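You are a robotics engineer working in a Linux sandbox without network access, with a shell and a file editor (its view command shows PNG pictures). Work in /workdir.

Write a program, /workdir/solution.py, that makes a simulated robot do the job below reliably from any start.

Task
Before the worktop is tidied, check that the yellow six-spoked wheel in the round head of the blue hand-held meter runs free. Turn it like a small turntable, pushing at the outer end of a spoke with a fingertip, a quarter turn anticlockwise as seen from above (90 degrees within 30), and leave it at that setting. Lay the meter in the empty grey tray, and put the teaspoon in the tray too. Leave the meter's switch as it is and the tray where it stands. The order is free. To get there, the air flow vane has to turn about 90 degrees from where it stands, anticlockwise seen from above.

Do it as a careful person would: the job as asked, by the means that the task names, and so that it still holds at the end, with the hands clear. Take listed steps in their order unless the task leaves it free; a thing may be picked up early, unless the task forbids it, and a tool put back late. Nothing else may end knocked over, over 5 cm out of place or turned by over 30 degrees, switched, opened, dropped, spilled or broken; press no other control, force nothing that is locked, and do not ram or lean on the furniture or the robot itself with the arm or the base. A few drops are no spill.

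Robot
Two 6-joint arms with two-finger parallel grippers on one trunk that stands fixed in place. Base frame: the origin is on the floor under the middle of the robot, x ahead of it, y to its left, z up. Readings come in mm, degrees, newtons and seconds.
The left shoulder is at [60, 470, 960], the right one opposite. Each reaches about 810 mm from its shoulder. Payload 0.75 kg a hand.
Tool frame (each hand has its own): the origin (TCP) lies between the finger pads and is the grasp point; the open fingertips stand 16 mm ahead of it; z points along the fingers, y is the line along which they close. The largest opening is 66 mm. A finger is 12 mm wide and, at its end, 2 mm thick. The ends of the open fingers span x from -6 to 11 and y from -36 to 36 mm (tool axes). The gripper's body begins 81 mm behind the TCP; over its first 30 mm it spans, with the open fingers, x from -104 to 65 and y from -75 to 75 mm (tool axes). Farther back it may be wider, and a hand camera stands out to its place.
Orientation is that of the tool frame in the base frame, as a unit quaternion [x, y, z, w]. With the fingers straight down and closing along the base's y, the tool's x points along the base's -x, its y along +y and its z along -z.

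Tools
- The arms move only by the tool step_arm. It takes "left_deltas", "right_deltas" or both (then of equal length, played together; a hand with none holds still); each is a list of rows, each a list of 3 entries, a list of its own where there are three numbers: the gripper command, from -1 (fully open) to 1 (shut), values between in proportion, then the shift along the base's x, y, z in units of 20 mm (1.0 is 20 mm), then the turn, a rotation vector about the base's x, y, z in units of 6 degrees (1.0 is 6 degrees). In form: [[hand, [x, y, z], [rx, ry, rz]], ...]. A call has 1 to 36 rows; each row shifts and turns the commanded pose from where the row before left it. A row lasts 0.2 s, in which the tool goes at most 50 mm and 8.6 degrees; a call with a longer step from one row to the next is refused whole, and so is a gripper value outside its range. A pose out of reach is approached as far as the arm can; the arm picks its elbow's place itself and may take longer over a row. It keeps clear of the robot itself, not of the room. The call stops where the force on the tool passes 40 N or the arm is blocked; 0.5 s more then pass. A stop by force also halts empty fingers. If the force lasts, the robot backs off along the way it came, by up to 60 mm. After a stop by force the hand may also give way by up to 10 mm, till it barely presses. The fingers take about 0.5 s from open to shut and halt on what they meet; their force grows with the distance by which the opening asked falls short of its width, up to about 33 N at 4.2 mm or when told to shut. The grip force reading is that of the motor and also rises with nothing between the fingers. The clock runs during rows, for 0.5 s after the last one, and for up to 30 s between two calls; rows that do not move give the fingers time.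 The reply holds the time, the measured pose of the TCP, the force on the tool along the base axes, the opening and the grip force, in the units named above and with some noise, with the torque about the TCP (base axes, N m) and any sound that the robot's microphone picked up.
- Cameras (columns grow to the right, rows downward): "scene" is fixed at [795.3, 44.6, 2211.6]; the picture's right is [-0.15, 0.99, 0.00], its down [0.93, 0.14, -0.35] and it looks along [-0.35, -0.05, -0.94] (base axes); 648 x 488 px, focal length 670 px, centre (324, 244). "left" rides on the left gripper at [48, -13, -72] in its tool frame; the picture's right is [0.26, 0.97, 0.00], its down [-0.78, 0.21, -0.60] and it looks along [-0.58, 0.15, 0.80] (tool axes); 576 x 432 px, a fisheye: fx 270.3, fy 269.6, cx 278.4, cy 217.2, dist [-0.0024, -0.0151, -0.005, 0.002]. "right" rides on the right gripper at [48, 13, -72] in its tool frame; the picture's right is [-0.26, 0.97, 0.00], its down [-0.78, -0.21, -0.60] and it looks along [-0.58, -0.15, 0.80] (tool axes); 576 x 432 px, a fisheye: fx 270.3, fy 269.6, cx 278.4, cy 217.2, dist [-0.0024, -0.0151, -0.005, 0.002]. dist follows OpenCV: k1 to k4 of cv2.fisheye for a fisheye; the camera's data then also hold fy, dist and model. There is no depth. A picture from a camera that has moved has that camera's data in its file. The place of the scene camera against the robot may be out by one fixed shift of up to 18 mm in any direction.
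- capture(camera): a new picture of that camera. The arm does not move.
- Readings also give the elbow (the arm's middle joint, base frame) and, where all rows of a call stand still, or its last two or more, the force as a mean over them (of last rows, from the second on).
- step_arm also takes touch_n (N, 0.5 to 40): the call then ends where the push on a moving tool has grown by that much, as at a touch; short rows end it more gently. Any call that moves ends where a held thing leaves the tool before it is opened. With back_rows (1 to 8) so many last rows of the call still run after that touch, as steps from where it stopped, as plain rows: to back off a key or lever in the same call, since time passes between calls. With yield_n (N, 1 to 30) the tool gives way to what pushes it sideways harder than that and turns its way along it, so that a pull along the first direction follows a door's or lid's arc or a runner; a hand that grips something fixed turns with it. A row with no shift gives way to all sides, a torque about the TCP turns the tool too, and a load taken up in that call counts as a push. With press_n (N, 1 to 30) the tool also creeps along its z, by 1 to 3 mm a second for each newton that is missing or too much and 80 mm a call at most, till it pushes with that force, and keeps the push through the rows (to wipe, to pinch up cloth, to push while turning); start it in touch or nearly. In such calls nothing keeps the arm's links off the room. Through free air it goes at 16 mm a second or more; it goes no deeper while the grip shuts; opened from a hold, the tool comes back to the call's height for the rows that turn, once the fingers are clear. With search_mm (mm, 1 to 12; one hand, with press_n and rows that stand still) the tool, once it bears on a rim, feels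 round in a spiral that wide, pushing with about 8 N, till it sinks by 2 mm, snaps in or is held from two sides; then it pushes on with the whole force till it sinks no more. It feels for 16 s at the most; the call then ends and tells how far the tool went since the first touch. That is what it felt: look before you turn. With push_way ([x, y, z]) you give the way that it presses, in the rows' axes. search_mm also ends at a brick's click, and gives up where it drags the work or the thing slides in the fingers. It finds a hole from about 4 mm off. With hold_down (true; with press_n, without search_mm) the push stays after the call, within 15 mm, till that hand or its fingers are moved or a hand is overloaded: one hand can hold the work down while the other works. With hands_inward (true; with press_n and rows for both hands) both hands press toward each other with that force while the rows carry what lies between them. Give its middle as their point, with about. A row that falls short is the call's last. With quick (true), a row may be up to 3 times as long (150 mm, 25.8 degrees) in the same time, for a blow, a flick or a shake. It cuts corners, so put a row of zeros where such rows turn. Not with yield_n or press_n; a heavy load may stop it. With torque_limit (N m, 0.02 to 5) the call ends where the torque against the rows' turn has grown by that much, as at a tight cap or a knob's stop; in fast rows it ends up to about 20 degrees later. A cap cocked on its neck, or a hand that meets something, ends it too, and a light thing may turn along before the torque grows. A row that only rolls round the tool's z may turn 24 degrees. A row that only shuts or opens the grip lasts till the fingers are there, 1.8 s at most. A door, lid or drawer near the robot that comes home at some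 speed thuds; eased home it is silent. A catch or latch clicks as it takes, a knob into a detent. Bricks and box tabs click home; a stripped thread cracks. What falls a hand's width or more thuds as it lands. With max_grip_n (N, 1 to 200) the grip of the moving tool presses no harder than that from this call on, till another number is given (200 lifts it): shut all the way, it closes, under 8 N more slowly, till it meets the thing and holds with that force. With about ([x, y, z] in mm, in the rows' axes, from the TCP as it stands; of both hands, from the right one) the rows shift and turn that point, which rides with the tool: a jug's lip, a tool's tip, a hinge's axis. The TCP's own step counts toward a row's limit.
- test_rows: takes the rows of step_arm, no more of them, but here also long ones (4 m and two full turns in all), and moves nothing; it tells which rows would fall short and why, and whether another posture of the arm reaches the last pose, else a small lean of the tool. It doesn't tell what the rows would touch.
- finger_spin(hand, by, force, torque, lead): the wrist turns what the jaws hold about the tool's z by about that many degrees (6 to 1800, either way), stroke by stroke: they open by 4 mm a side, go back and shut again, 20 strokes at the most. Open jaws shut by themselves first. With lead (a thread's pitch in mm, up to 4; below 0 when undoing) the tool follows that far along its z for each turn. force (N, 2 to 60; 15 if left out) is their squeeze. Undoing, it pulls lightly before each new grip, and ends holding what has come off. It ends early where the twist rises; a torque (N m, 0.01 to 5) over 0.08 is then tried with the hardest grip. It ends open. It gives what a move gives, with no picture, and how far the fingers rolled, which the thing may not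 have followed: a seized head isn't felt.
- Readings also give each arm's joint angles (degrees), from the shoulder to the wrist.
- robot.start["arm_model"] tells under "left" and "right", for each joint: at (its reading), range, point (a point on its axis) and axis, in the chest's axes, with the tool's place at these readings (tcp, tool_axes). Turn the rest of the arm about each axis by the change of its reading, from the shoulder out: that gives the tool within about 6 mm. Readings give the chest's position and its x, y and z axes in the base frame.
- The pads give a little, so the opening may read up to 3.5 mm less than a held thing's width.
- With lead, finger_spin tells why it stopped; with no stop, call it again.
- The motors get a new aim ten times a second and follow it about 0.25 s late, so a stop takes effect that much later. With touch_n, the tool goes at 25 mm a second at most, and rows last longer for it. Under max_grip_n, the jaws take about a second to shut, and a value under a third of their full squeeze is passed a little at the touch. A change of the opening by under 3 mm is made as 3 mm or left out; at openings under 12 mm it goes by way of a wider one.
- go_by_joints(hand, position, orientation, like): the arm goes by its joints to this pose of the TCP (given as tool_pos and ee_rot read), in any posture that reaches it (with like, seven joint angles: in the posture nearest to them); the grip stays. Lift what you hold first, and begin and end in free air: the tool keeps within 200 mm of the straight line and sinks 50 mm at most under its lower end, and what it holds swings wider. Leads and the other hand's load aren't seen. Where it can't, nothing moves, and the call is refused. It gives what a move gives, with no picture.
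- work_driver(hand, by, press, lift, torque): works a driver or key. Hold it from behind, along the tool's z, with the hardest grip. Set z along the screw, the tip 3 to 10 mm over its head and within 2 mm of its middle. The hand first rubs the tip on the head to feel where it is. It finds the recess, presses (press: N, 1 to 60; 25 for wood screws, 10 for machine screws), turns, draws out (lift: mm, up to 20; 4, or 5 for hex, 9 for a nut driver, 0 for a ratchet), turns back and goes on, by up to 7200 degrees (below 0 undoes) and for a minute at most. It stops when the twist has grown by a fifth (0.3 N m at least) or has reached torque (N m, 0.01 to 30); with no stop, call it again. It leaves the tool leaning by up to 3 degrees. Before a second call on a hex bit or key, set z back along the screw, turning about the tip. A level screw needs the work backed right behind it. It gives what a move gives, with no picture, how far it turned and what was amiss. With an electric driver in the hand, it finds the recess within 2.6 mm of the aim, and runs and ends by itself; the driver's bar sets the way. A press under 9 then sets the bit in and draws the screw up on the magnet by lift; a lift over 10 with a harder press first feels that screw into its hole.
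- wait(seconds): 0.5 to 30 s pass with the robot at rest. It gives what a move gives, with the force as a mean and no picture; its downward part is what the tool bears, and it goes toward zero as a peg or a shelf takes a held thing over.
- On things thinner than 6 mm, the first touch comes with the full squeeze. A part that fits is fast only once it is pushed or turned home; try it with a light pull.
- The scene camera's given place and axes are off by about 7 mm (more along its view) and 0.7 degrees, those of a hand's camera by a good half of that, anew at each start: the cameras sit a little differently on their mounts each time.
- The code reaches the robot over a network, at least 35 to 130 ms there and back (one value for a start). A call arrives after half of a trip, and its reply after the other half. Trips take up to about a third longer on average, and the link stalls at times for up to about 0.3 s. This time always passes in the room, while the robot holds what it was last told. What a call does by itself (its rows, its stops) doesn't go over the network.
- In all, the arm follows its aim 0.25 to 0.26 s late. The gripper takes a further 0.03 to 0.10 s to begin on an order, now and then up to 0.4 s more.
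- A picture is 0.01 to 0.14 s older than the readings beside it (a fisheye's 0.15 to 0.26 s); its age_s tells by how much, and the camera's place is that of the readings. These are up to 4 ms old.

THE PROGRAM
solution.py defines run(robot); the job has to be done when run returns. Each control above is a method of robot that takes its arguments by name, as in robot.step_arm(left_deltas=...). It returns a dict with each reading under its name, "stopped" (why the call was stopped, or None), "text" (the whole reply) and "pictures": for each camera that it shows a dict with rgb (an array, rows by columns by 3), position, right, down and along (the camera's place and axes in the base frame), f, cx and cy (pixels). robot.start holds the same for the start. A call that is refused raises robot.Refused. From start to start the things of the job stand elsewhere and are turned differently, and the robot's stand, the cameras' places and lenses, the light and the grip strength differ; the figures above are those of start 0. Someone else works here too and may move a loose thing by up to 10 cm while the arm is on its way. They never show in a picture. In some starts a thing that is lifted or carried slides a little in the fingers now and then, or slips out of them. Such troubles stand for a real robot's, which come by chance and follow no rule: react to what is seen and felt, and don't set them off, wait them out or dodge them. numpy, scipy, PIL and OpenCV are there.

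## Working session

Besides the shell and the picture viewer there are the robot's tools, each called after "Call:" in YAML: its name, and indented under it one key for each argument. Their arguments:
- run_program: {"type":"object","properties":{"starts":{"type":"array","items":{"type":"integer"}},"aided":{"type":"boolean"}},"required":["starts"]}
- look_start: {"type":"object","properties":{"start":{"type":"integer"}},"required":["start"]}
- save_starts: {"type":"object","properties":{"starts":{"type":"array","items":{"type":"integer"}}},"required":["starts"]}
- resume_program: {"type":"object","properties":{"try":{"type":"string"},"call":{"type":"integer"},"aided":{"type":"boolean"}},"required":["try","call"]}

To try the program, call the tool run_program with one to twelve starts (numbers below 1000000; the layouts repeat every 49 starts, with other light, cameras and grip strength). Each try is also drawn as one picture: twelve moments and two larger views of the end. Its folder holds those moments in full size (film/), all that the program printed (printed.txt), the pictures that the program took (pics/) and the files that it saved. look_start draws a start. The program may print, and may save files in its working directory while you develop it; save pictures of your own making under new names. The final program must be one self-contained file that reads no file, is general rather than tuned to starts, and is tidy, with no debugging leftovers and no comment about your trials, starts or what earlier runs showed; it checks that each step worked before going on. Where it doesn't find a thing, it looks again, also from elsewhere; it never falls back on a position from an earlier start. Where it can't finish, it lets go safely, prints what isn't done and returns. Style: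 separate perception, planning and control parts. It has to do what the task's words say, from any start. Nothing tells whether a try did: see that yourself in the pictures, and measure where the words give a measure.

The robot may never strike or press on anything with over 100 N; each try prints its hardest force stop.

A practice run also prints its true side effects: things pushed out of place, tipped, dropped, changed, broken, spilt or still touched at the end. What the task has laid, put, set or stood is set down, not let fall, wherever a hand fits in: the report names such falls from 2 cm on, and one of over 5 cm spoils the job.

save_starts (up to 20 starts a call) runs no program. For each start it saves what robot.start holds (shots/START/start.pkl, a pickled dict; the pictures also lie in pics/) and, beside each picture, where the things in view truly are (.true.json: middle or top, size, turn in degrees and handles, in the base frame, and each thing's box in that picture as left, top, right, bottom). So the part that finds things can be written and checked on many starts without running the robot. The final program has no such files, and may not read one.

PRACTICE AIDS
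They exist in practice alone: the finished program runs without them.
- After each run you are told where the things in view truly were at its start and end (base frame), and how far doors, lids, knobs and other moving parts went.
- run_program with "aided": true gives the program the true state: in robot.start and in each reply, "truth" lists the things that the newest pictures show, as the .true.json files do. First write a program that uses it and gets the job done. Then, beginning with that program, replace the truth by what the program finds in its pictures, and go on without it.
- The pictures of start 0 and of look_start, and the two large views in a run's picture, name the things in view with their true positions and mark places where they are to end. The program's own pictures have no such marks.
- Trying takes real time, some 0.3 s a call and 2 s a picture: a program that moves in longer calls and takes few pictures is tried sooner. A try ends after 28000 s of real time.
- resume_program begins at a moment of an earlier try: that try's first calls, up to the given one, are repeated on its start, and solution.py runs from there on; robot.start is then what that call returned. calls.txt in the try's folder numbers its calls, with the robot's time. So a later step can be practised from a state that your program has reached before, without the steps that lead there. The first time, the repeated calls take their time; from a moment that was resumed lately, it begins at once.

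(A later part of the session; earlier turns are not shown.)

View /workdir/view/a.png

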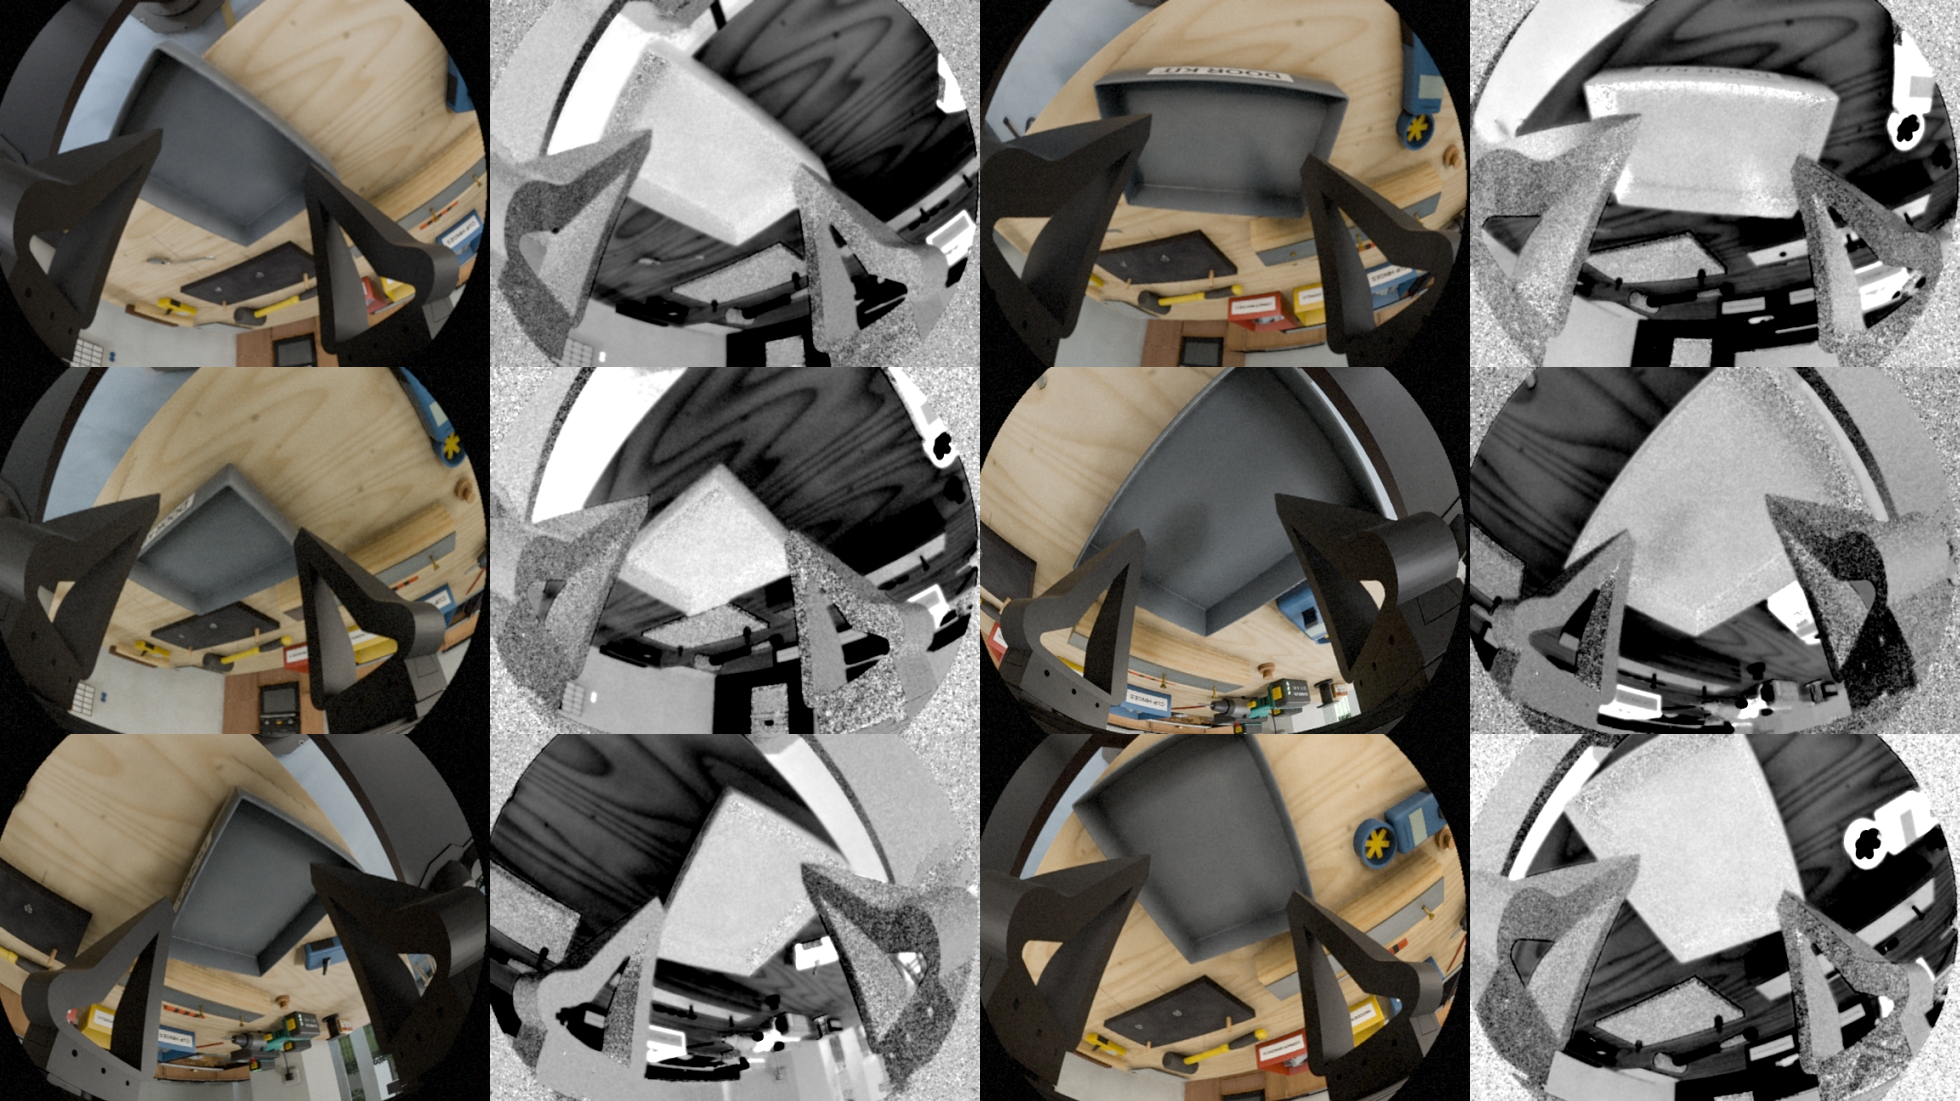

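```bash
cd /workdir && ls -la . src && cat build.py && cat src/a_head.py src/b_view.py
```

```text
.:
total 204
drwxr-xr-x  9 agent agent  4096 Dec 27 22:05 .
drwxr-xr-x 22 root  root   4096 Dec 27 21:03 ..
-rw-r--r--  1 agent agent  1441 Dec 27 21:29 an1.py
-rw-r--r--  1 agent agent   453 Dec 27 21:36 an2.py
-rw-r--r--  1 agent agent   231 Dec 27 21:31 build.py
-rw-r--r--  1 agent agent  1391 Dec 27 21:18 cam.py
-rw-r--r--  1 agent agent 33068 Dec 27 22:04 core.py
-rw-r--r--  1 agent agent  1413 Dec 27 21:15 explib.py
-rw-r--r--  1 agent agent   691 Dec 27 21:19 geo1.py
-rw-r--r--  1 agent agent  3842 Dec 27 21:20 geo2.py
-rw-r--r--  1 agent agent  4556 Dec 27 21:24 geo3.py
-rw-r--r--  1 agent agent   969 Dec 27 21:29 kin.py
-rw-r--r--  1 agent agent   872 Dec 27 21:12 mont.py
drwxr-xr-x  3 agent agent  4096 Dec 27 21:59 old
-rw-r--r--  1 agent agent  1416 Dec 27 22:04 p1.py
-rw-r--r--  1 agent agent   870 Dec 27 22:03 p2.py
drwxr-xr-x  2 agent agent  4096 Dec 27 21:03 pics
drwxr-xr-x 18 agent agent  4096 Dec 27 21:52 runs
drwxr-xr-x 40 agent agent  4096 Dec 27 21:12 shots
-rw-r--r--  1 agent agent   528 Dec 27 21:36 showlog.py
-rw-r--r--  1 agent agent 33068 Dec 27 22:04 solution.py
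drwxr-xr-x  2 agent agent  4096 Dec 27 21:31 src
drwxr-xr-x  3 agent agent  4096 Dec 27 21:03 start0
-rw-r--r--  1 agent agent   997 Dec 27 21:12 summ.py
-rw-r--r--  1 agent agent   644 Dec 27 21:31 t1.py
-rw-r--r--  1 agent agent  2258 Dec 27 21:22 tol.py
-rw-r--r--  1 agent agent   453 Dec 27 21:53 v1.py
-rw-r--r--  1 agent agent  1304 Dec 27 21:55 v2.py
-rw-r--r--  1 agent agent   288 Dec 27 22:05 v3.py
drwxr-xr-x  2 agent agent  4096 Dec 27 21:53 view
-rw-r--r--  1 agent agent  3320 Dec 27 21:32 x1.py
-rw-r--r--  1 agent agent  1235 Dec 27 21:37 x2.py
-rw-r--r--  1 agent agent  3715 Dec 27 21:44 x3.py
-rw-r--r--  1 agent agent  1849 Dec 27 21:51 x4.py

src:
total 52
drwxr-xr-x 2 agent agent  4096 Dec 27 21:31 .
drwxr-xr-x 9 agent agent  4096 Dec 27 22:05 ..
-rw-r--r-- 1 agent agent  5408 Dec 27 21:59 a_head.py
-rw-r--r-- 1 agent agent 14783 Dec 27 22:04 b_view.py
-rw-r--r-- 1 agent agent  5144 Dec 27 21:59 c_meter.py
-rw-r--r-- 1 agent agent  3238 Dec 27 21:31 e_kin.py
-rw-r--r-- 1 agent agent  4496 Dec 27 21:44 g_arm.py
import sys,glob
parts=sorted(glob.glob('src/[a-y]_*.py'))
s=''.join(open(p).read() for p in parts).rstrip()+'\n'
open('core.py','w').write(s)
for extra in sys.argv[1:]: s+='\n\n'+open(extra).read()
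open('solution.py','w').write(s)
"""Turn the air flow meter's wheel a quarter turn, then lay the meter and the teaspoon in the tray.

Lengths are in mm and angles in degrees. A pose is a 4 x 4 matrix, or a stack of them. The frame of
a thing has its origin under the thing's middle on the surface it lies on, x along its length, z up.
"""
import itertools
from collections import namedtuple
from functools import cached_property

import cv2
import numpy as np
from scipy.ndimage import map_coordinates
from scipy.spatial.transform import Rotation

# ======================================================================================
# Shapes and sizes
# ======================================================================================

WORKTOP_Z = 915.0
WORK_X, WORK_Y = (200.0, 760.0), (-680.0, 680.0)
WHEEL_TURN, WHEEL_TOLERANCE = 90.0, 30.0

# A thing is made of boxes (x from, x to, y from, y to, top). The meter's x points to its round
# head, the spoon's to its bowl.
Shape = namedtuple("Shape", "name boxes")
BODY, HEAD, SWITCH = (-89, 33, -27, 27, 28), (33, 89, -28, 28, 19.6), (-72, -46, -9, 9, 52)
METER = Shape("meter", (BODY, HEAD, SWITCH))
SPOON = Shape("teaspoon", ((-70, 25, -4.5, 4.5, 14), (25, 70, -14.5, 14.5, 12)))
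TRAY = Shape("tray", ((-110, 110, 75, 80, 40), (-110, 110, -80, -75, 40),
                      (105, 110, -80, 80, 40), (-110, -105, -80, 80, 40)))
TRAY_OUTSIDE, TRAY_INSIDE, TRAY_TOP, TRAY_FLOOR = np.array([110.0, 80.0]), np.array([105.0, 75.0]), 40.0, 3.0

DISPLAY_X, DISPLAY_HALF_WIDTH = (-13.6, 12.6), 21.5
HUB = np.array([61.0, 0.0, 10.6])
RING_INNER, RING_OUTER, RING_TOP = 23.7, 27.8, 19.6
SPOKE_LENGTH, SPOKE_HALF_WIDTH, SPOKE_PITCH = 20.1, 3.65, 60.0
BOWL, BOWL_HALF = np.array([47.5, 0.0, 8.0]), np.array([22.5, 14.5, 0.0])

# Hand, in the tool frame. A finger is a wedge that ends in a thin edge along x.
FULL_OPENING = 66.0
TIP_Z, TIP_X, TIP_INSET = 16.0, (-0.7, 8.7), 0.6
CAMERA_MOUNT = {
    "left": ([48.2, -12.9, -71.6], [0.256, 0.9667, 0.0], [-0.577, 0.153, 0.8023]),
    "right": ([48.3, 12.9, -71.8], [-0.256, 0.9667, 0.0], [-0.577, -0.153, 0.8023]),
}


class Trouble(Exception):
    """A step did not work."""


# ======================================================================================
# Geometry
# ======================================================================================

def pose(position=(0, 0, 0), rotation=np.eye(3)):
    position = np.asarray(position, float)
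    result = np.zeros(np.broadcast_shapes(position.shape[:-1], rotation.shape[:-2]) + (4, 4))
    result[..., :3, :3], result[..., :3, 3], result[..., 3, 3] = rotation, position, 1
    return result


def turn(vector):
    """Rotation matrix of a rotation vector."""
    return Rotation.from_rotvec(np.radians(vector)).as_matrix()


def turn_between(start, end):
    """Rotation vector that takes one pose's axes to another's."""
    return np.degrees(Rotation.from_matrix(end[:3, :3] @ start[:3, :3].T).as_rotvec())


def flat_pose(x, y, yaw, z=WORKTOP_Z):
    return pose(np.stack(np.broadcast_arrays(x, y, z), -1), turn(np.multiply.outer(yaw, [0, 0, 1])))


def yaw_of(frame):
    return np.degrees(np.arctan2(frame[..., 1, 0], frame[..., 0, 0]))


def tilt_of(frame):
    return np.degrees(np.arccos(np.clip(frame[..., 2, 2], -1, 1)))


def apply(frame, points):
    """Points of a frame in the frame outside it; a stack of frames gives a stack of point sets."""
    points = np.asarray(points, float)
    shift = frame[..., None, :3, 3] if frame.ndim > 2 and points.ndim > 1 else frame[..., :3, 3]
    return points @ np.swapaxes(frame[..., :3, :3], -1, -2) + shift


def inverse(frame):
    return np.linalg.inv(frame)


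def raised(frame, height):
    return pose([0, 0, height]) @ frame


def nudged(frame, change, about=(0, 0, 0)):
    """The pose shifted by change[:3] and turned by change[3:6] about a point, all in its own axes."""
    rotation = turn(change[..., 3:6])
    return frame @ pose(change[..., :3] + np.asarray(about) - rotation @ about, rotation)


def distance(first, second):
    return np.linalg.norm(first[..., :3, 3] - second[..., :3, 3], axis=-1)


def heading(angle):
    angle = np.radians(angle)
    return np.stack([np.cos(angle), np.sin(angle), np.zeros_like(angle)], -1)


def wrap(angle, period=360.0):
    return (angle + period / 2) % period - period / 2


def unit(vectors):
    return vectors / np.maximum(np.linalg.norm(vectors, axis=-1, keepdims=True), 1e-9)


def ramp(values, zero, one):
    return np.clip((values - zero) / (one - zero), 0, 1)


def grid(*axes):
    return np.array(list(itertools.product(*axes)), float)


def border(x0, x1, y0, y1, heights, spacing):
    """Points round a rectangle, at each of the heights."""
    xs, ys = (np.linspace(low, high, int(np.ceil((high - low) / spacing)) + 1) for low, high in ((x0, x1), (y0, y1)))
    return np.r_[grid(xs, (y0, y1), heights), grid((x0, x1), ys, heights)]


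def footprint(shape):
    return np.concatenate([border(*box[:4], [0], 14) for box in shape.boxes])


def finger_corners(height, opening, sign):
    """Corners of a finger's cross-section at a height above its tip, those on its back first."""
    pad = opening / 2 - TIP_INSET
    xs = TIP_X[0] - 0.36 * height, TIP_X[1] + 0.22 * height + 0.5 * max(height - 45, 0)
    ys = pad + 1.5 + 0.35 * min(height, 50), pad + 0.05 * height
    return np.array([[x, sign * y, TIP_Z - height] for y in ys for x in xs])


# ======================================================================================
# Perception
# ======================================================================================

class View:
    """A picture with its camera's pose, and the part of it that nothing known hides."""

    def __init__(self, picture, camera=None):
        if camera is None:
            axes = np.array([picture["right"], picture["down"], picture["along"]]).T
            camera = pose(picture["position"], Rotation.from_matrix(axes).as_matrix())
        self.picture, self.camera = picture, camera
        self.fisheye = picture.get("model") == "fisheye"
        self.focal = np.array([picture["f"], picture.get("fy", picture["f"])])
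        self.centre = np.array([picture["cx"], picture["cy"]])
        self.rgb = cv2.GaussianBlur(np.asarray(picture["rgb"], np.float32), (0, 0), 0.7)
        rows, columns = self.rgb.shape[:2]
        self.free = np.zeros((rows, columns), np.uint8)
        self.free[4:-4, 4:-4] = 1
        if self.fisheye:
            self.free &= cv2.circle(np.zeros_like(self.free), (columns // 2, rows // 2), int(0.478 * columns), 1, -1)

    def project(self, points):
        local = apply(inverse(self.camera), points)
        if not self.fisheye:
            return self.centre + self.focal * local[..., :2] / local[..., 2:]
        radius = np.maximum(np.hypot(local[..., 0], local[..., 1]), 1e-9)
        angle = np.minimum(np.arctan2(radius, local[..., 2]), 1.5)
        bent = angle * np.polyval([*self.picture["dist"][::-1], 1.0], angle ** 2)
        return self.centre + self.focal * local[..., :2] * (bent / radius)[..., None]

    def scale(self, point):
        """Pixels to a millimetre at a point."""
        return self.focal[0] / np.linalg.norm(point - self.camera[:3, 3], axis=-1)

    def hide(self, points):
        """Leave out the part of the picture that a convex body with these corners covers."""
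        hull = cv2.convexHull(self.project(points).round().astype(np.int32))
        cv2.polylines(cv2.fillConvexPoly(self.free, hull, 0), [hull], True, 0, 5)

    def hide_fingers(self, tool, opening):
        for sign, height in itertools.product((1, -1), range(0, 80, 10)):
            self.hide(apply(tool, np.r_[finger_corners(height, opening, sign),
                                        finger_corners(height + 10, opening, sign)]))

    def hide_thing(self, shape, frame):
        for box in shape.boxes:
            self.hide(apply(frame, border(*box[:4], (0, box[4]), 20)))

    def at(self, image, points):
        """An image's values where these points appear."""
        pixels = np.clip(self.project(points) + 0.5, 0, np.array(image.shape[1::-1]) - 1).astype(int)
        return image[pixels[..., 1], pixels[..., 0]]

    def sees(self, points):
        return self.at(self.free, points) > 0

    @cached_property
    def wood(self):
        """The worktop's colour in this picture."""
        red, green, blue = self.rgb.transpose(2, 0, 1)
        warmth = (red - blue) / (red + blue + 8)
        wooden = (warmth > 0.1) & (warmth < 0.45) & (green > 50)
        return np.median(self.rgb[wooden], 0) if wooden.sum() > 500 else np.array([150.0, 124.0, 90.0])

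    @cached_property
    def tint(self):
        """Blueness beside the worktop: wood is near 0, grey near 0.5, blue over 1, yellow under -1."""
        logs = np.log((self.rgb + 6) / (self.wood + 6))
        return logs[..., 2] - logs[..., 0]

    @cached_property
    def shade(self):
        """Brightness beside the worktop's."""
        return self.rgb[..., 1] / self.wood[1]

    @cached_property
    def woodiness(self):
        return ramp(self.tint, 0.34, 0.18) * ramp(self.tint, -0.8, -0.5)


class Pattern:
    """What a thing looks like. Each part is (points, an image that should be 1 where they appear,
    weight); the first part lies round the anchor."""

    def __init__(self, view, anchor, parts):
        self.view, self.anchor = view, np.asarray(anchor, float) * [1, 1, 0]
        self.parts = [(points, np.where(view.free, image, 0.5), weight) for points, image, weight in parts]

    def likeness(self, frames, parts=None):
        return np.prod([self.view.at(image, apply(frames, points)).mean(-1) ** weight
                        for points, image, weight in self.parts[:parts]], axis=0)

    def refine(self, guess, spread):
        """The best pose near a guess, and its likeness. spread is how far off the guess may be, in
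        shifts along and turns about its own axes."""
        random, spread = np.random.default_rng(0), np.asarray(spread, float)
        changes = random.uniform(-1, 1, (3000, 6))
        for _ in range(7):
            frames = nudged(guess, changes * spread)
            scores = self.likeness(frames)
            order = np.argsort(-scores * np.exp(-0.03 * (changes ** 2).sum(1)))
            best = changes[order[:30]]
            scatter = 1.5 * np.cov(best.T) + 1e-4 * np.eye(6)
            changes = np.r_[best, random.multivariate_normal(best.mean(0), scatter, 500)]
        return frames[order[0]], scores[order[0]]

    def search(self, spots, avoid=()):
        """The best pose with the anchor near one of the spots and away from the poses to avoid,
        and its likeness."""
        spots = spots[self.view.sees(spots) & (self.view.scale(spots) > 0.3)]
        if not len(spots):
            return None, 0.0
        scores = self.likeness(pose(spots - self.anchor), 1)
        spots = spots[np.argsort(-scores)[:min((scores >= 0.7 * scores.max()).sum() + 100, 2500)]]
        frames = (pose(spots)[:, None] @ flat_pose(0, 0, np.arange(0, 360, 6.0), 0)).reshape(-1, 4, 4)
        frames = frames @ pose(-self.anchor)
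        scores = np.concatenate([self.likeness(some) for some in np.array_split(frames, 30)])
        for place in avoid:
            scores[distance(frames, place) < 35] = 0
        found = []
        for _ in range(3):
            frame = frames[scores.argmax()]
            scores[distance(frames, frame) < 35] = 0
            found.append(self.refine(frame, [8, 8, 10, 0, 0, 6]))
        return max(found, key=lambda result: result[1])


def meter_pattern(view):
    blue, yellow = ramp(view.tint, 0.75, 1.05), ramp(view.tint, -0.4, -0.8)
    angles = np.arange(0, 360, 20.0)
    wheel = HUB + np.concatenate([radius * heading(angles + radius) for radius in (4, 9, 13)])
    body = np.r_[grid((-82, -70, -58, -46, -34, -18, 17, 28), (-21, -15, 15, 21), [BODY[4]]),
                 HUB * [1, 1, 0] + [0, 0, RING_TOP] + 25.7 * heading(angles)]
    around = np.r_[border(-95, 95, -33, 33, (0, 24), 24), grid((-9, 0, 8), (-17, -6, 6, 17), [BODY[4]])]
    return Pattern(view, HUB, [(wheel, yellow, 1), (body, blue, 1), (around, 1 - blue, 1)])


def tray_pattern(view):
    (x, y), heights = TRAY_OUTSIDE, (0, TRAY_TOP)
    grey = ramp(view.shade, 0.27, 0.42) * ramp(view.shade, 1.25, 1.0) * (1 - view.woodiness)
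    floor = np.concatenate([radius * heading(np.arange(0, 360, 30.0)) for radius in (25, 60)])
    return Pattern(view, (0, 0, 0), [(floor, 0.4 + 0.6 * grey, 1),
                                     (border(5 - x, x - 5, 5 - y, y - 5, heights, 30), 1 - view.woodiness, 3),
                                     (border(-x - 5, x + 5, -y - 5, y + 5, heights, 30), view.woodiness, 1)])


def spoon_pattern(view, near, on_wood):
    """On the worktop, polished steel lacks the wood's colour; in the tray, it is lighter or darker
    than the ground round it."""
    window = 2 * int(np.clip(30 * view.scale(near), 8, 60)) + 1
    ground = cv2.medianBlur(view.rgb.astype(np.uint8), window).astype(np.float32)
    if on_wood:
        colour = np.maximum(ground[..., 0] - ground[..., 2], 0.15 * (view.wood[0] - view.wood[2]))
        steel = ramp((view.rgb[..., 0] - view.rgb[..., 2]) / colour, 0.88, 0.5)
    else:
        steel = ramp(np.abs(np.log((view.rgb[..., 1] + 15) / (ground[..., 1] + 15))), 0.1, 0.3)
    steel *= ramp(np.abs(view.tint), 1.1, 0.8)
    if on_wood:
        steel *= ground[..., 0] - ground[..., 2] > 0.1 * (ground[..., 0] + ground[..., 2])
    angles, xs = np.arange(0, 360, 20.0), np.linspace(-67, 20, 16)
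    bowl = BOWL + np.concatenate([share * BOWL_HALF * heading(angles) for share in (0.4, 0.85)])
    middle = np.c_[xs, 0 * xs, np.interp(xs, (-70, 0, 25), (2, 11, 10))]
    width = np.outer(np.interp(xs, (-40, 10), (4.2, 2.1)), (0, 1, 0))
    handle = np.r_[middle - 0.5 * width, middle + 0.5 * width]
    around = np.r_[middle + width + (0, 4, 0), middle - width - (0, 4, 0), grid((-75, -80), (-2, 2), [2]),
                   BOWL + (BOWL_HALF + (4, 4, 0)) * heading(np.arange(-150, 151, 20.0))]
    plain = (1 - steel) * (view.woodiness if on_wood else 1)
    return Pattern(view, BOWL, [(bowl, steel, 1), (handle, steel, 1), (around, plain, 2)])


class Outline:
    """Points on a thing's edges, each with the edge's direction, its outward side and the
    index of the picture channel that drops across it."""

    def __init__(self):
        self.points, self.tangents, self.outward = np.empty((3, 0, 3))
        self.channel = np.empty(0, int)

    def add(self, points, tangents, outward, channel):
        self.points = np.r_[self.points, points]
        self.tangents = np.r_[self.tangents, np.broadcast_to(tangents, points.shape)]
        self.outward = np.r_[self.outward, np.broadcast_to(outward, points.shape)]
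        self.channel = np.r_[self.channel, np.full(len(points), channel)]

    def add_line(self, start, end, outward, channel, count):
        start, end = np.asarray(start, float), np.asarray(end, float)
        shares = np.linspace(0.12, 0.88, count)[:, None]
        self.add(start + shares * (end - start), unit(end - start), outward, channel)

    def in_picture(self, view, frame):
        """Pixels of the points, and the outward normals of the edges there."""
        pixels = view.project(apply(frame, self.points))
        along = view.project(apply(frame, self.points + 0.1 * self.tangents)) - pixels
        normals = unit(along[:, ::-1] * [1, -1])
        outward = view.project(apply(frame, self.points + 0.1 * self.outward)) - pixels
        return pixels, normals * np.where((normals * outward).sum(1) < 0, -1, 1)[:, None]

    def profiles(self, channels, pixels):
        """Channel values at pixels, which are indexed by the outline's points first."""
        values = np.zeros(pixels.shape[:-1])
        for index in np.unique(self.channel):
            chosen = pixels[self.channel == index]
            values[self.channel == index] = map_coordinates(channels[index], [chosen[..., 1], chosen[..., 0]],
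                                                            order=1, mode="nearest")
        return values


def fit_outline(view, channels, model, showing, spread, reaches, contrast):
    """Fit a model to the picture's edges.

    model(change) gives an outline and its pose, showing(outline, pose) the points that are in sight.
    spread is the change to be expected in each parameter, reaches are the search distances in
    pixels, round by round. Returns the change and which points lie on an edge.
    """
    spread = np.asarray(spread, float)
    change = np.zeros(len(spread))

    def pixels_at(values):
        outline, frame = model(values)
        return view.project(apply(frame, outline.points))

    for reach in reaches:
        outline, frame = model(change)
        pixels, normals = outline.in_picture(view, frame)
        offsets = np.arange(-reach - 0.75, reach + 0.76, 0.25)
        values = outline.profiles(channels, pixels[:, None] + offsets[:, None] * normals[:, None])
        drops, offsets = values[:, :-6] - values[:, 6:], offsets[3:-3]
        best = (drops * (1 - 0.4 * (offsets / reach) ** 2)).argmax(1)
        near = np.abs(offsets - offsets[best, None]) <= 1.5
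        peak = np.where(near, drops, 0).max(1)
        weights = np.where(near, np.maximum(drops - 0.7 * peak[:, None], 0), 0)
        misses = (weights * offsets).sum(1) / np.maximum(weights.sum(1), 1e-9)
        found = showing(outline, frame) & (peak > contrast) & (np.abs(misses) < reach - 0.25)
        slopes = np.stack([((pixels_at(change + 0.01 * step) - pixels) * normals).sum(1) / 0.01
                           for step in np.eye(len(spread))], 1)
        step, noise = np.zeros(len(spread)), max(0.5, reach / 4)
        for _ in range(6):
            trust = found / (noise ** 2 + (misses - slopes @ step) ** 2)
            step = np.linalg.solve(slopes.T @ (slopes * trust[:, None]) + np.diag(spread ** -2),
                                   slopes.T @ (trust * misses) - change / spread ** 2)
        change = change + step
    return change, found & (np.abs(misses - slopes @ step) < 1.0)


def edge_scores(view, channels, outline, frames, showing, limit):
    """How well the outline lies on edges at each of several nearby poses."""
    _, normals = outline.in_picture(view, frames[len(frames) // 2])
    pixels = view.project(apply(frames, outline.points)).swapaxes(0, 1)
    drops = (outline.profiles(channels, pixels - 2 * normals[:, None])
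             - outline.profiles(channels, pixels + 2 * normals[:, None]))
    return np.clip(drops[showing], -limit, limit).mean(0) / limit


def nominal_mount(side):
    position, right, along = (np.array(vector) for vector in CAMERA_MOUNT[side])
    return pose(position, Rotation.from_matrix(np.c_[right, np.cross(along, right), along]).as_matrix())


def measure_mount(picture, side):
    """The hand camera's pose in the tool frame, from the outline of the open fingers.
    Also returns the share of that outline that was found."""
    outline = Outline()
    heights = np.linspace(1.5, 24, 14)[:, None]
    for sign in (1, -1):
        pad = sign * (FULL_OPENING / 2 - TIP_INSET)
        for corner, slope, outward in (([TIP_X[1], sign * 35.3, TIP_Z], [0.21, sign * 0.42, -1], [1, 0, 0]),
                                       ([TIP_X[0], pad, TIP_Z], [-0.35, sign * 0.1, -1], [-1, -sign, 0])):
            outline.add(corner + heights * slope, slope, outward, 0)
        outline.add_line([TIP_X[0] + 1, pad, TIP_Z], [TIP_X[1] - 1, pad, TIP_Z], [0, -sign, 1], 0, 7)
    view = View(picture, nominal_mount(side))
    darkness = -view.rgb.max(2)
    everywhere = np.ones(len(outline.points), bool)
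    frames = pose(grid(np.arange(-9, 9.1, 0.75), np.arange(-7.5, 7.6, 0.75), np.arange(-10, 10.1, 2)))
    start = frames[edge_scores(view, [-np.log(25 - darkness)], outline, frames, everywhere, 0.6).argmax()]
    eye = view.camera[:3, 3]
    change, found = fit_outline(view, [darkness], lambda values: (outline, nudged(start, values, eye)),
                                lambda *_: everywhere, [3, 3, 3, 0.15, 0.15, 0.15], (5, 3, 2, 2), 12)
    return inverse(nudged(start, change, eye)) @ view.camera, found.mean()
```

```bash
cd /workdir && cat src/c_meter.py src/e_kin.py src/g_arm.py
```

```text
DISPLAY, SPOKES, RING_INSIDE, RING_OUTSIDE = range(4)


def meter_outline(wheel):
    outline = Outline()
    (x0, x1), half, z = DISPLAY_X, DISPLAY_HALF_WIDTH, BODY[4] + 0.3
    for x, sign in ((x0, -1), (x1, 1)):
        outline.add_line([x, -half, z], [x, half, z], [sign, 0, 0], DISPLAY, 12)
        outline.add_line([x0, sign * half, z], [x1, sign * half, z], [0, sign, 0], DISPLAY, 8)
    for angle in wheel + np.arange(0, 360, SPOKE_PITCH):
        along, across = heading(angle), heading(angle + 90)
        end, half = HUB + SPOKE_LENGTH * along, SPOKE_HALF_WIDTH * across
        for sign in (1, -1):
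            outline.add_line(HUB + 8.5 * along + sign * half, end + sign * half, sign * across, SPOKES, 5)
        outline.add_line(end - 0.8 * half, end + 0.8 * half, along, SPOKES, 3)
    angles = np.arange(0, 360, 7.5)
    middle = np.r_[HUB[:2], RING_TOP]
    outline.add(middle + RING_INNER * heading(angles), heading(angles + 90), -heading(angles), RING_INSIDE)
    outline.add(middle + RING_OUTER * heading(angles), heading(angles + 90), heading(angles), RING_OUTSIDE)
    return outline


class MeterFit:
    """The meter's pose and its wheel's angle (known up to a spoke pitch), fitted to the edges near
    a guess. spread is how far off the guess may be in shift, tilt and yaw."""

    def __init__(self, view, guess, spread):
        self.view = view
        red, green, blue = view.rgb.transpose(2, 0, 1)
        self.channels = [red, (red + green) / 2 - 0.5 * blue, blue, blue - red]
        shift, tilt, yaw = spread
        start, wheel = self.search(guess, shift)
        first = float(np.clip(3 * view.scale(apply(start, HUB)), 3, 7))

        def model(change):
            return meter_outline(wheel + change[6]), nudged(start, change, HUB)

        change, found = fit_outline(view, self.channels, model, self.showing, [shift] * 3 + [tilt, tilt, yaw, 8],
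                                    (first, first, 4, 3, 2, 2), 8)
        outline, self.pose = model(change)
        self.wheel = wheel + change[6]
        self.found = np.bincount(outline.channel[found], minlength=4)
        self.share = found.sum() / max(self.showing(outline, self.pose).sum(), 1)
        self.wheel_seen = self.share > 0.55 and self.found[SPOKES] >= 14
        self.body_seen = self.share > 0.55 and self.found[DISPLAY] >= 14

    def showing(self, outline, frame):
        """Which outline points are hidden neither by the meter itself nor by the fingers."""
        points = outline.points
        rays = apply(inverse(frame), self.view.camera[:3, 3]) - points

        def crossing(z):
            return points + rays * ((z - points[:, 2]) / rays[:, 2])[:, None]

        under_rim = np.linalg.norm(crossing(RING_TOP)[:, :2] - HUB[:2], axis=1) > RING_INNER - 0.8
        above = crossing(BODY[4])
        under_body = (above[:, 0] < BODY[1]) & (np.abs(above[:, 1]) < BODY[3])
        wall_shows = (rays * outline.outward).sum(1) > 0.05 * rays[:, 2]
        hidden = ((outline.channel == SPOKES) & under_rim) | ((outline.channel != DISPLAY) & under_body)
        hidden |= (outline.channel == RING_OUTSIDE) & (wall_shows | (points[:, 0] < HUB[0] - 15))
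        return ~hidden & self.view.sees(apply(frame, points))

    def search(self, guess, shift):
        """The best shift of the guess and the best angle of the wheel."""
        steps = np.linspace(-1.5 * shift, 1.5 * shift, 11)
        frames = guess @ pose(grid(steps, steps, [-shift, 0, shift]))
        best = (-np.inf, guess, 0.0)
        for angle in np.arange(0, SPOKE_PITCH, 7.5):
            outline = meter_outline(angle)
            showing = self.showing(outline, guess)
            if showing.any():
                scores = edge_scores(self.view, self.channels, outline, frames, showing, 40)
                if scores.max() > best[0]:
                    best = (scores.max(), frames[scores.argmax()], angle)
        return best[1:]


class TrayFit:
    """The tray's pose, fitted to its outline against the worktop near a guess."""

    def __init__(self, view, guess):
        outline = Outline()
        eye = apply(inverse(guess), view.camera[:3, 3])
        corners = np.r_[TRAY_OUTSIDE, 0] * np.array([[1, -1, 0], [1, 1, 0], [-1, 1, 0], [-1, -1, 0]])
        for index, outward in enumerate(heading(np.arange(0, 360, 90.0))):
            height = [0, 0, 0 if (eye - corners[index]) @ outward > 0 else TRAY_TOP]
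            outline.add_line(corners[index] + height, corners[(index + 1) % 4] + height, outward, 0, 24)

        def showing(_, frame):
            return view.sees(apply(frame, outline.points))

        channel = 100 * cv2.GaussianBlur(np.clip(view.tint, -0.15, 0.5), (0, 0), 0.8)
        change, found = fit_outline(view, [channel], lambda values: (outline, nudged(guess, values)), showing,
                                    [6, 6, 5, 1.5, 1.5, 3], (10, 7, 4, 3, 2), 5)
        self.pose = nudged(guess, change)
        self.found = found.reshape(4, -1).sum(1)
        self.share = found.sum() / max(showing(outline, self.pose).sum(), 1)
        self.seen = self.share > 0.4 and self.found[::2].max() >= 4 and self.found[1::2].max() >= 4



# ======================================================================================
# Planning
# ======================================================================================

class Kinematics:
    """One arm's six moving joints, from the model that the robot gives."""

    def __init__(self, start, side):
        model = start["arm_model"][side]
        chest = pose(start["chest position"], np.array(start["chest axes"]).T)
        self.moving = [i for i, (low, high) in enumerate(model["range"]) if high > low]
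        self.rest = np.array(model["at"])[self.moving]
        self.limits = np.array(model["range"])[self.moving]
        self.points = apply(chest, model["point"])[self.moving]
        self.axes = unit(np.array(model["axis"])[self.moving] @ chest[:3, :3].T)
        self.tool = chest @ pose(model["tcp"], Rotation.from_matrix(np.array(model["tool_axes"]).T).as_matrix())
        self.shoulder, elbow, _, wrist = self.points[1:5]
        self.hand_length = np.linalg.norm(self.tool[:3, 3] - wrist)
        self.arm_length = np.linalg.norm(elbow - self.shoulder) + np.linalg.norm(wrist - elbow)

    def forward(self, joints):
        """The tool's pose, and how it shifts and turns for a degree of each joint."""
        chain, axes, points = np.eye(4), [], []
        for axis, point, angle in zip(self.axes, self.points, joints - self.rest):
            axes.append(chain[:3, :3] @ axis)
            points.append(apply(chain, point))
            rotation = turn(axis * angle)
            chain = chain @ pose(point - rotation @ point, rotation)
        tool = chain @ self.tool
        return tool, np.c_[np.radians(np.cross(axes, tool[:3, 3] - np.array(points))), axes].T

    def solve(self, target, joints):
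        """Joint angles for a tool pose, near the given ones."""
        joints = np.array(joints, float)
        for _ in range(40):
            tool, slopes = self.forward(joints)
            error = np.r_[target[:3, 3] - tool[:3, 3], turn_between(tool, target)]
            step = np.linalg.solve(slopes.T @ slopes + 1e-4 * np.eye(6), slopes.T @ error)
            joints += step * min(1, 20 / max(np.abs(step).max(), 1e-9))
            if np.abs(step).max() < 1e-3:
                break
        joints[5] = wrap(joints[5])
        return joints

    def slack(self, tools):
        """How far the arm is from being stretched straight at these tool poses."""
        wrists = tools[..., :3, 3] - self.hand_length * tools[..., :3, 2]
        return self.arm_length - np.linalg.norm(wrists - self.shoulder, axis=-1)

    def roll(self, tools):
        """Nearly the last joint's angle at these tool poses: 0 with the camera toward the shoulder."""
        wrists = tools[..., :3, 3] - self.hand_length * tools[..., :3, 2]
        back = (self.shoulder - wrists) * [1, 1, 0]
        return np.degrees(np.arctan2((back * tools[..., :3, 1]).sum(-1), (back * tools[..., :3, 0]).sum(-1)))


def hand_down(yaw, pitch=0.0, roll=0.0):
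    """Tool axes with the fingers down and the camera on the side that yaw points to; pitch leans
    the hand toward that side, roll toward the left of it."""
    return turn([0, 0, yaw]) @ turn([-roll, 0, 0]) @ turn([0, pitch, 0]) @ np.diag([1.0, -1.0, -1.0])


# ======================================================================================
# Control
# ======================================================================================

class Arm:
    """One arm with its hand and camera.

    Friction lets each joint rest anywhere within a dead band round its command. The arm keeps
    track of where in that band each joint is, and commands each move with the band taken up.
    """

    DEAD_BAND, STILL = np.array([0.13, 0.92, 0.36, 0.05, 0.13, 0.15]), 0.07
    ROW_SHIFT, ROW_TURN, MAX_ROWS = 20.0, 6.0, 36

    def __init__(self, robot, side):
        self.robot, self.side = robot, side
        self.kinematics = Kinematics(robot.start, side)
        self.mount, self.mount_share = nominal_mount(side), 0.0
        self.lag, self.grip = np.zeros(6), -1.0
        self.read(robot.start)

    def read(self, reply):
        name = self.side + "_"
        self.tool = pose(reply[name + "tool_pos"], Rotation.from_quat(reply[name + "ee_rot"]).as_matrix())
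        rough = np.array(reply[name + "joint angles"])[self.kinematics.moving]
        self.joints = self.kinematics.solve(self.tool, rough)
        self.opening = reply[name + "finger_gap"]
        self.force = np.array(reply[name + "contact_force"])
        self.stopped = reply["stopped"]

    def play(self, poses, rests=0, **options):
        """Send the steps between these commanded poses as rows."""
        rows = [[self.grip, list((after[:3, 3] - before[:3, 3]) / self.ROW_SHIFT),
                 list(turn_between(before, after) / self.ROW_TURN)] for before, after in zip(poses, poses[1:])]
        rows += [[self.grip, [0, 0, 0], [0, 0, 0]]] * rests
        for first in range(0, len(rows), self.MAX_ROWS):
            self.read(self.robot.step_arm(**{self.side + "_deltas": rows[first:first + self.MAX_ROWS]}, **options))
            if self.stopped:
                break

    def step_joints(self, goal, speed, **options):
        """One move to these joint angles, with the TCP on a straight line."""
        before = self.joints
        way = np.where(np.abs(goal - before) > self.STILL, np.sign(goal - before), 0)
        lag = np.where(way != 0, way * self.DEAD_BAND, 0.7 * self.lag)
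        start, end = before + lag, np.where(way != 0, goal, before) + lag
        first, last = self.kinematics.forward(start)[0], self.kinematics.forward(end)[0]
        count = int(np.ceil(max(np.linalg.norm(last[:3, 3] - first[:3, 3]) / (0.2 * speed),
                                np.linalg.norm((end - start)[[0, 3, 4, 5]]) / min(8, 0.2 * speed), 1)))
        while True:
            poses = [pose(first[:3, 3] + share * (last[:3, 3] - first[:3, 3]),
                          self.kinematics.forward(start + share * (end - start))[0][:3, :3])
                     for share in np.linspace(0, 1, count + 1)]
            if max(np.linalg.norm(turn_between(a, b)) for a, b in zip(poses, poses[1:])) < 8.3:
                break
            count += 1
        self.play([self.kinematics.forward(before + self.lag)[0]] + poses, 1, **options)
        under_way = (self.joints - before) * way > 0.2
        self.lag = np.where(under_way, lag, np.clip(end - self.joints, -self.DEAD_BAND, self.DEAD_BAND))
        if self.stopped:
            self.lag[:] = 0

    def move(self, target, speed=150.0, within=None, point=(0, 0, 0), tries=4, **options):
        """Move the tool to a pose; with `within`, correct till a point of the tool is that near."""
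        if self.kinematics.slack(target) < 3:
            raise Trouble("a place is out of the %s arm's reach" % self.side)
        for _ in range(tries):
            self.step_joints(self.kinematics.solve(target, self.joints), speed, **options)
            miss = np.linalg.norm(apply(target, point) - apply(self.tool, point))
            if self.stopped or within is None or miss < within:
                break
        return miss

    def set_opening(self, opening, rests=3, **options):
        self.grip = float(np.clip(1 - 2 * opening / FULL_OPENING, -1, 1))
        self.play([], rests, **options)

    def look(self):
        picture = self.robot.capture(camera=self.side)["pictures"][self.side]
        if self.opening > FULL_OPENING - 1 and self.mount_share < 0.97:
            mount, share = measure_mount(picture, self.side)
            if share > max(self.mount_share, 0.6):
                self.mount, self.mount_share = mount, share
        return View(picture, self.tool @ self.mount, self.tool, self.opening)
```

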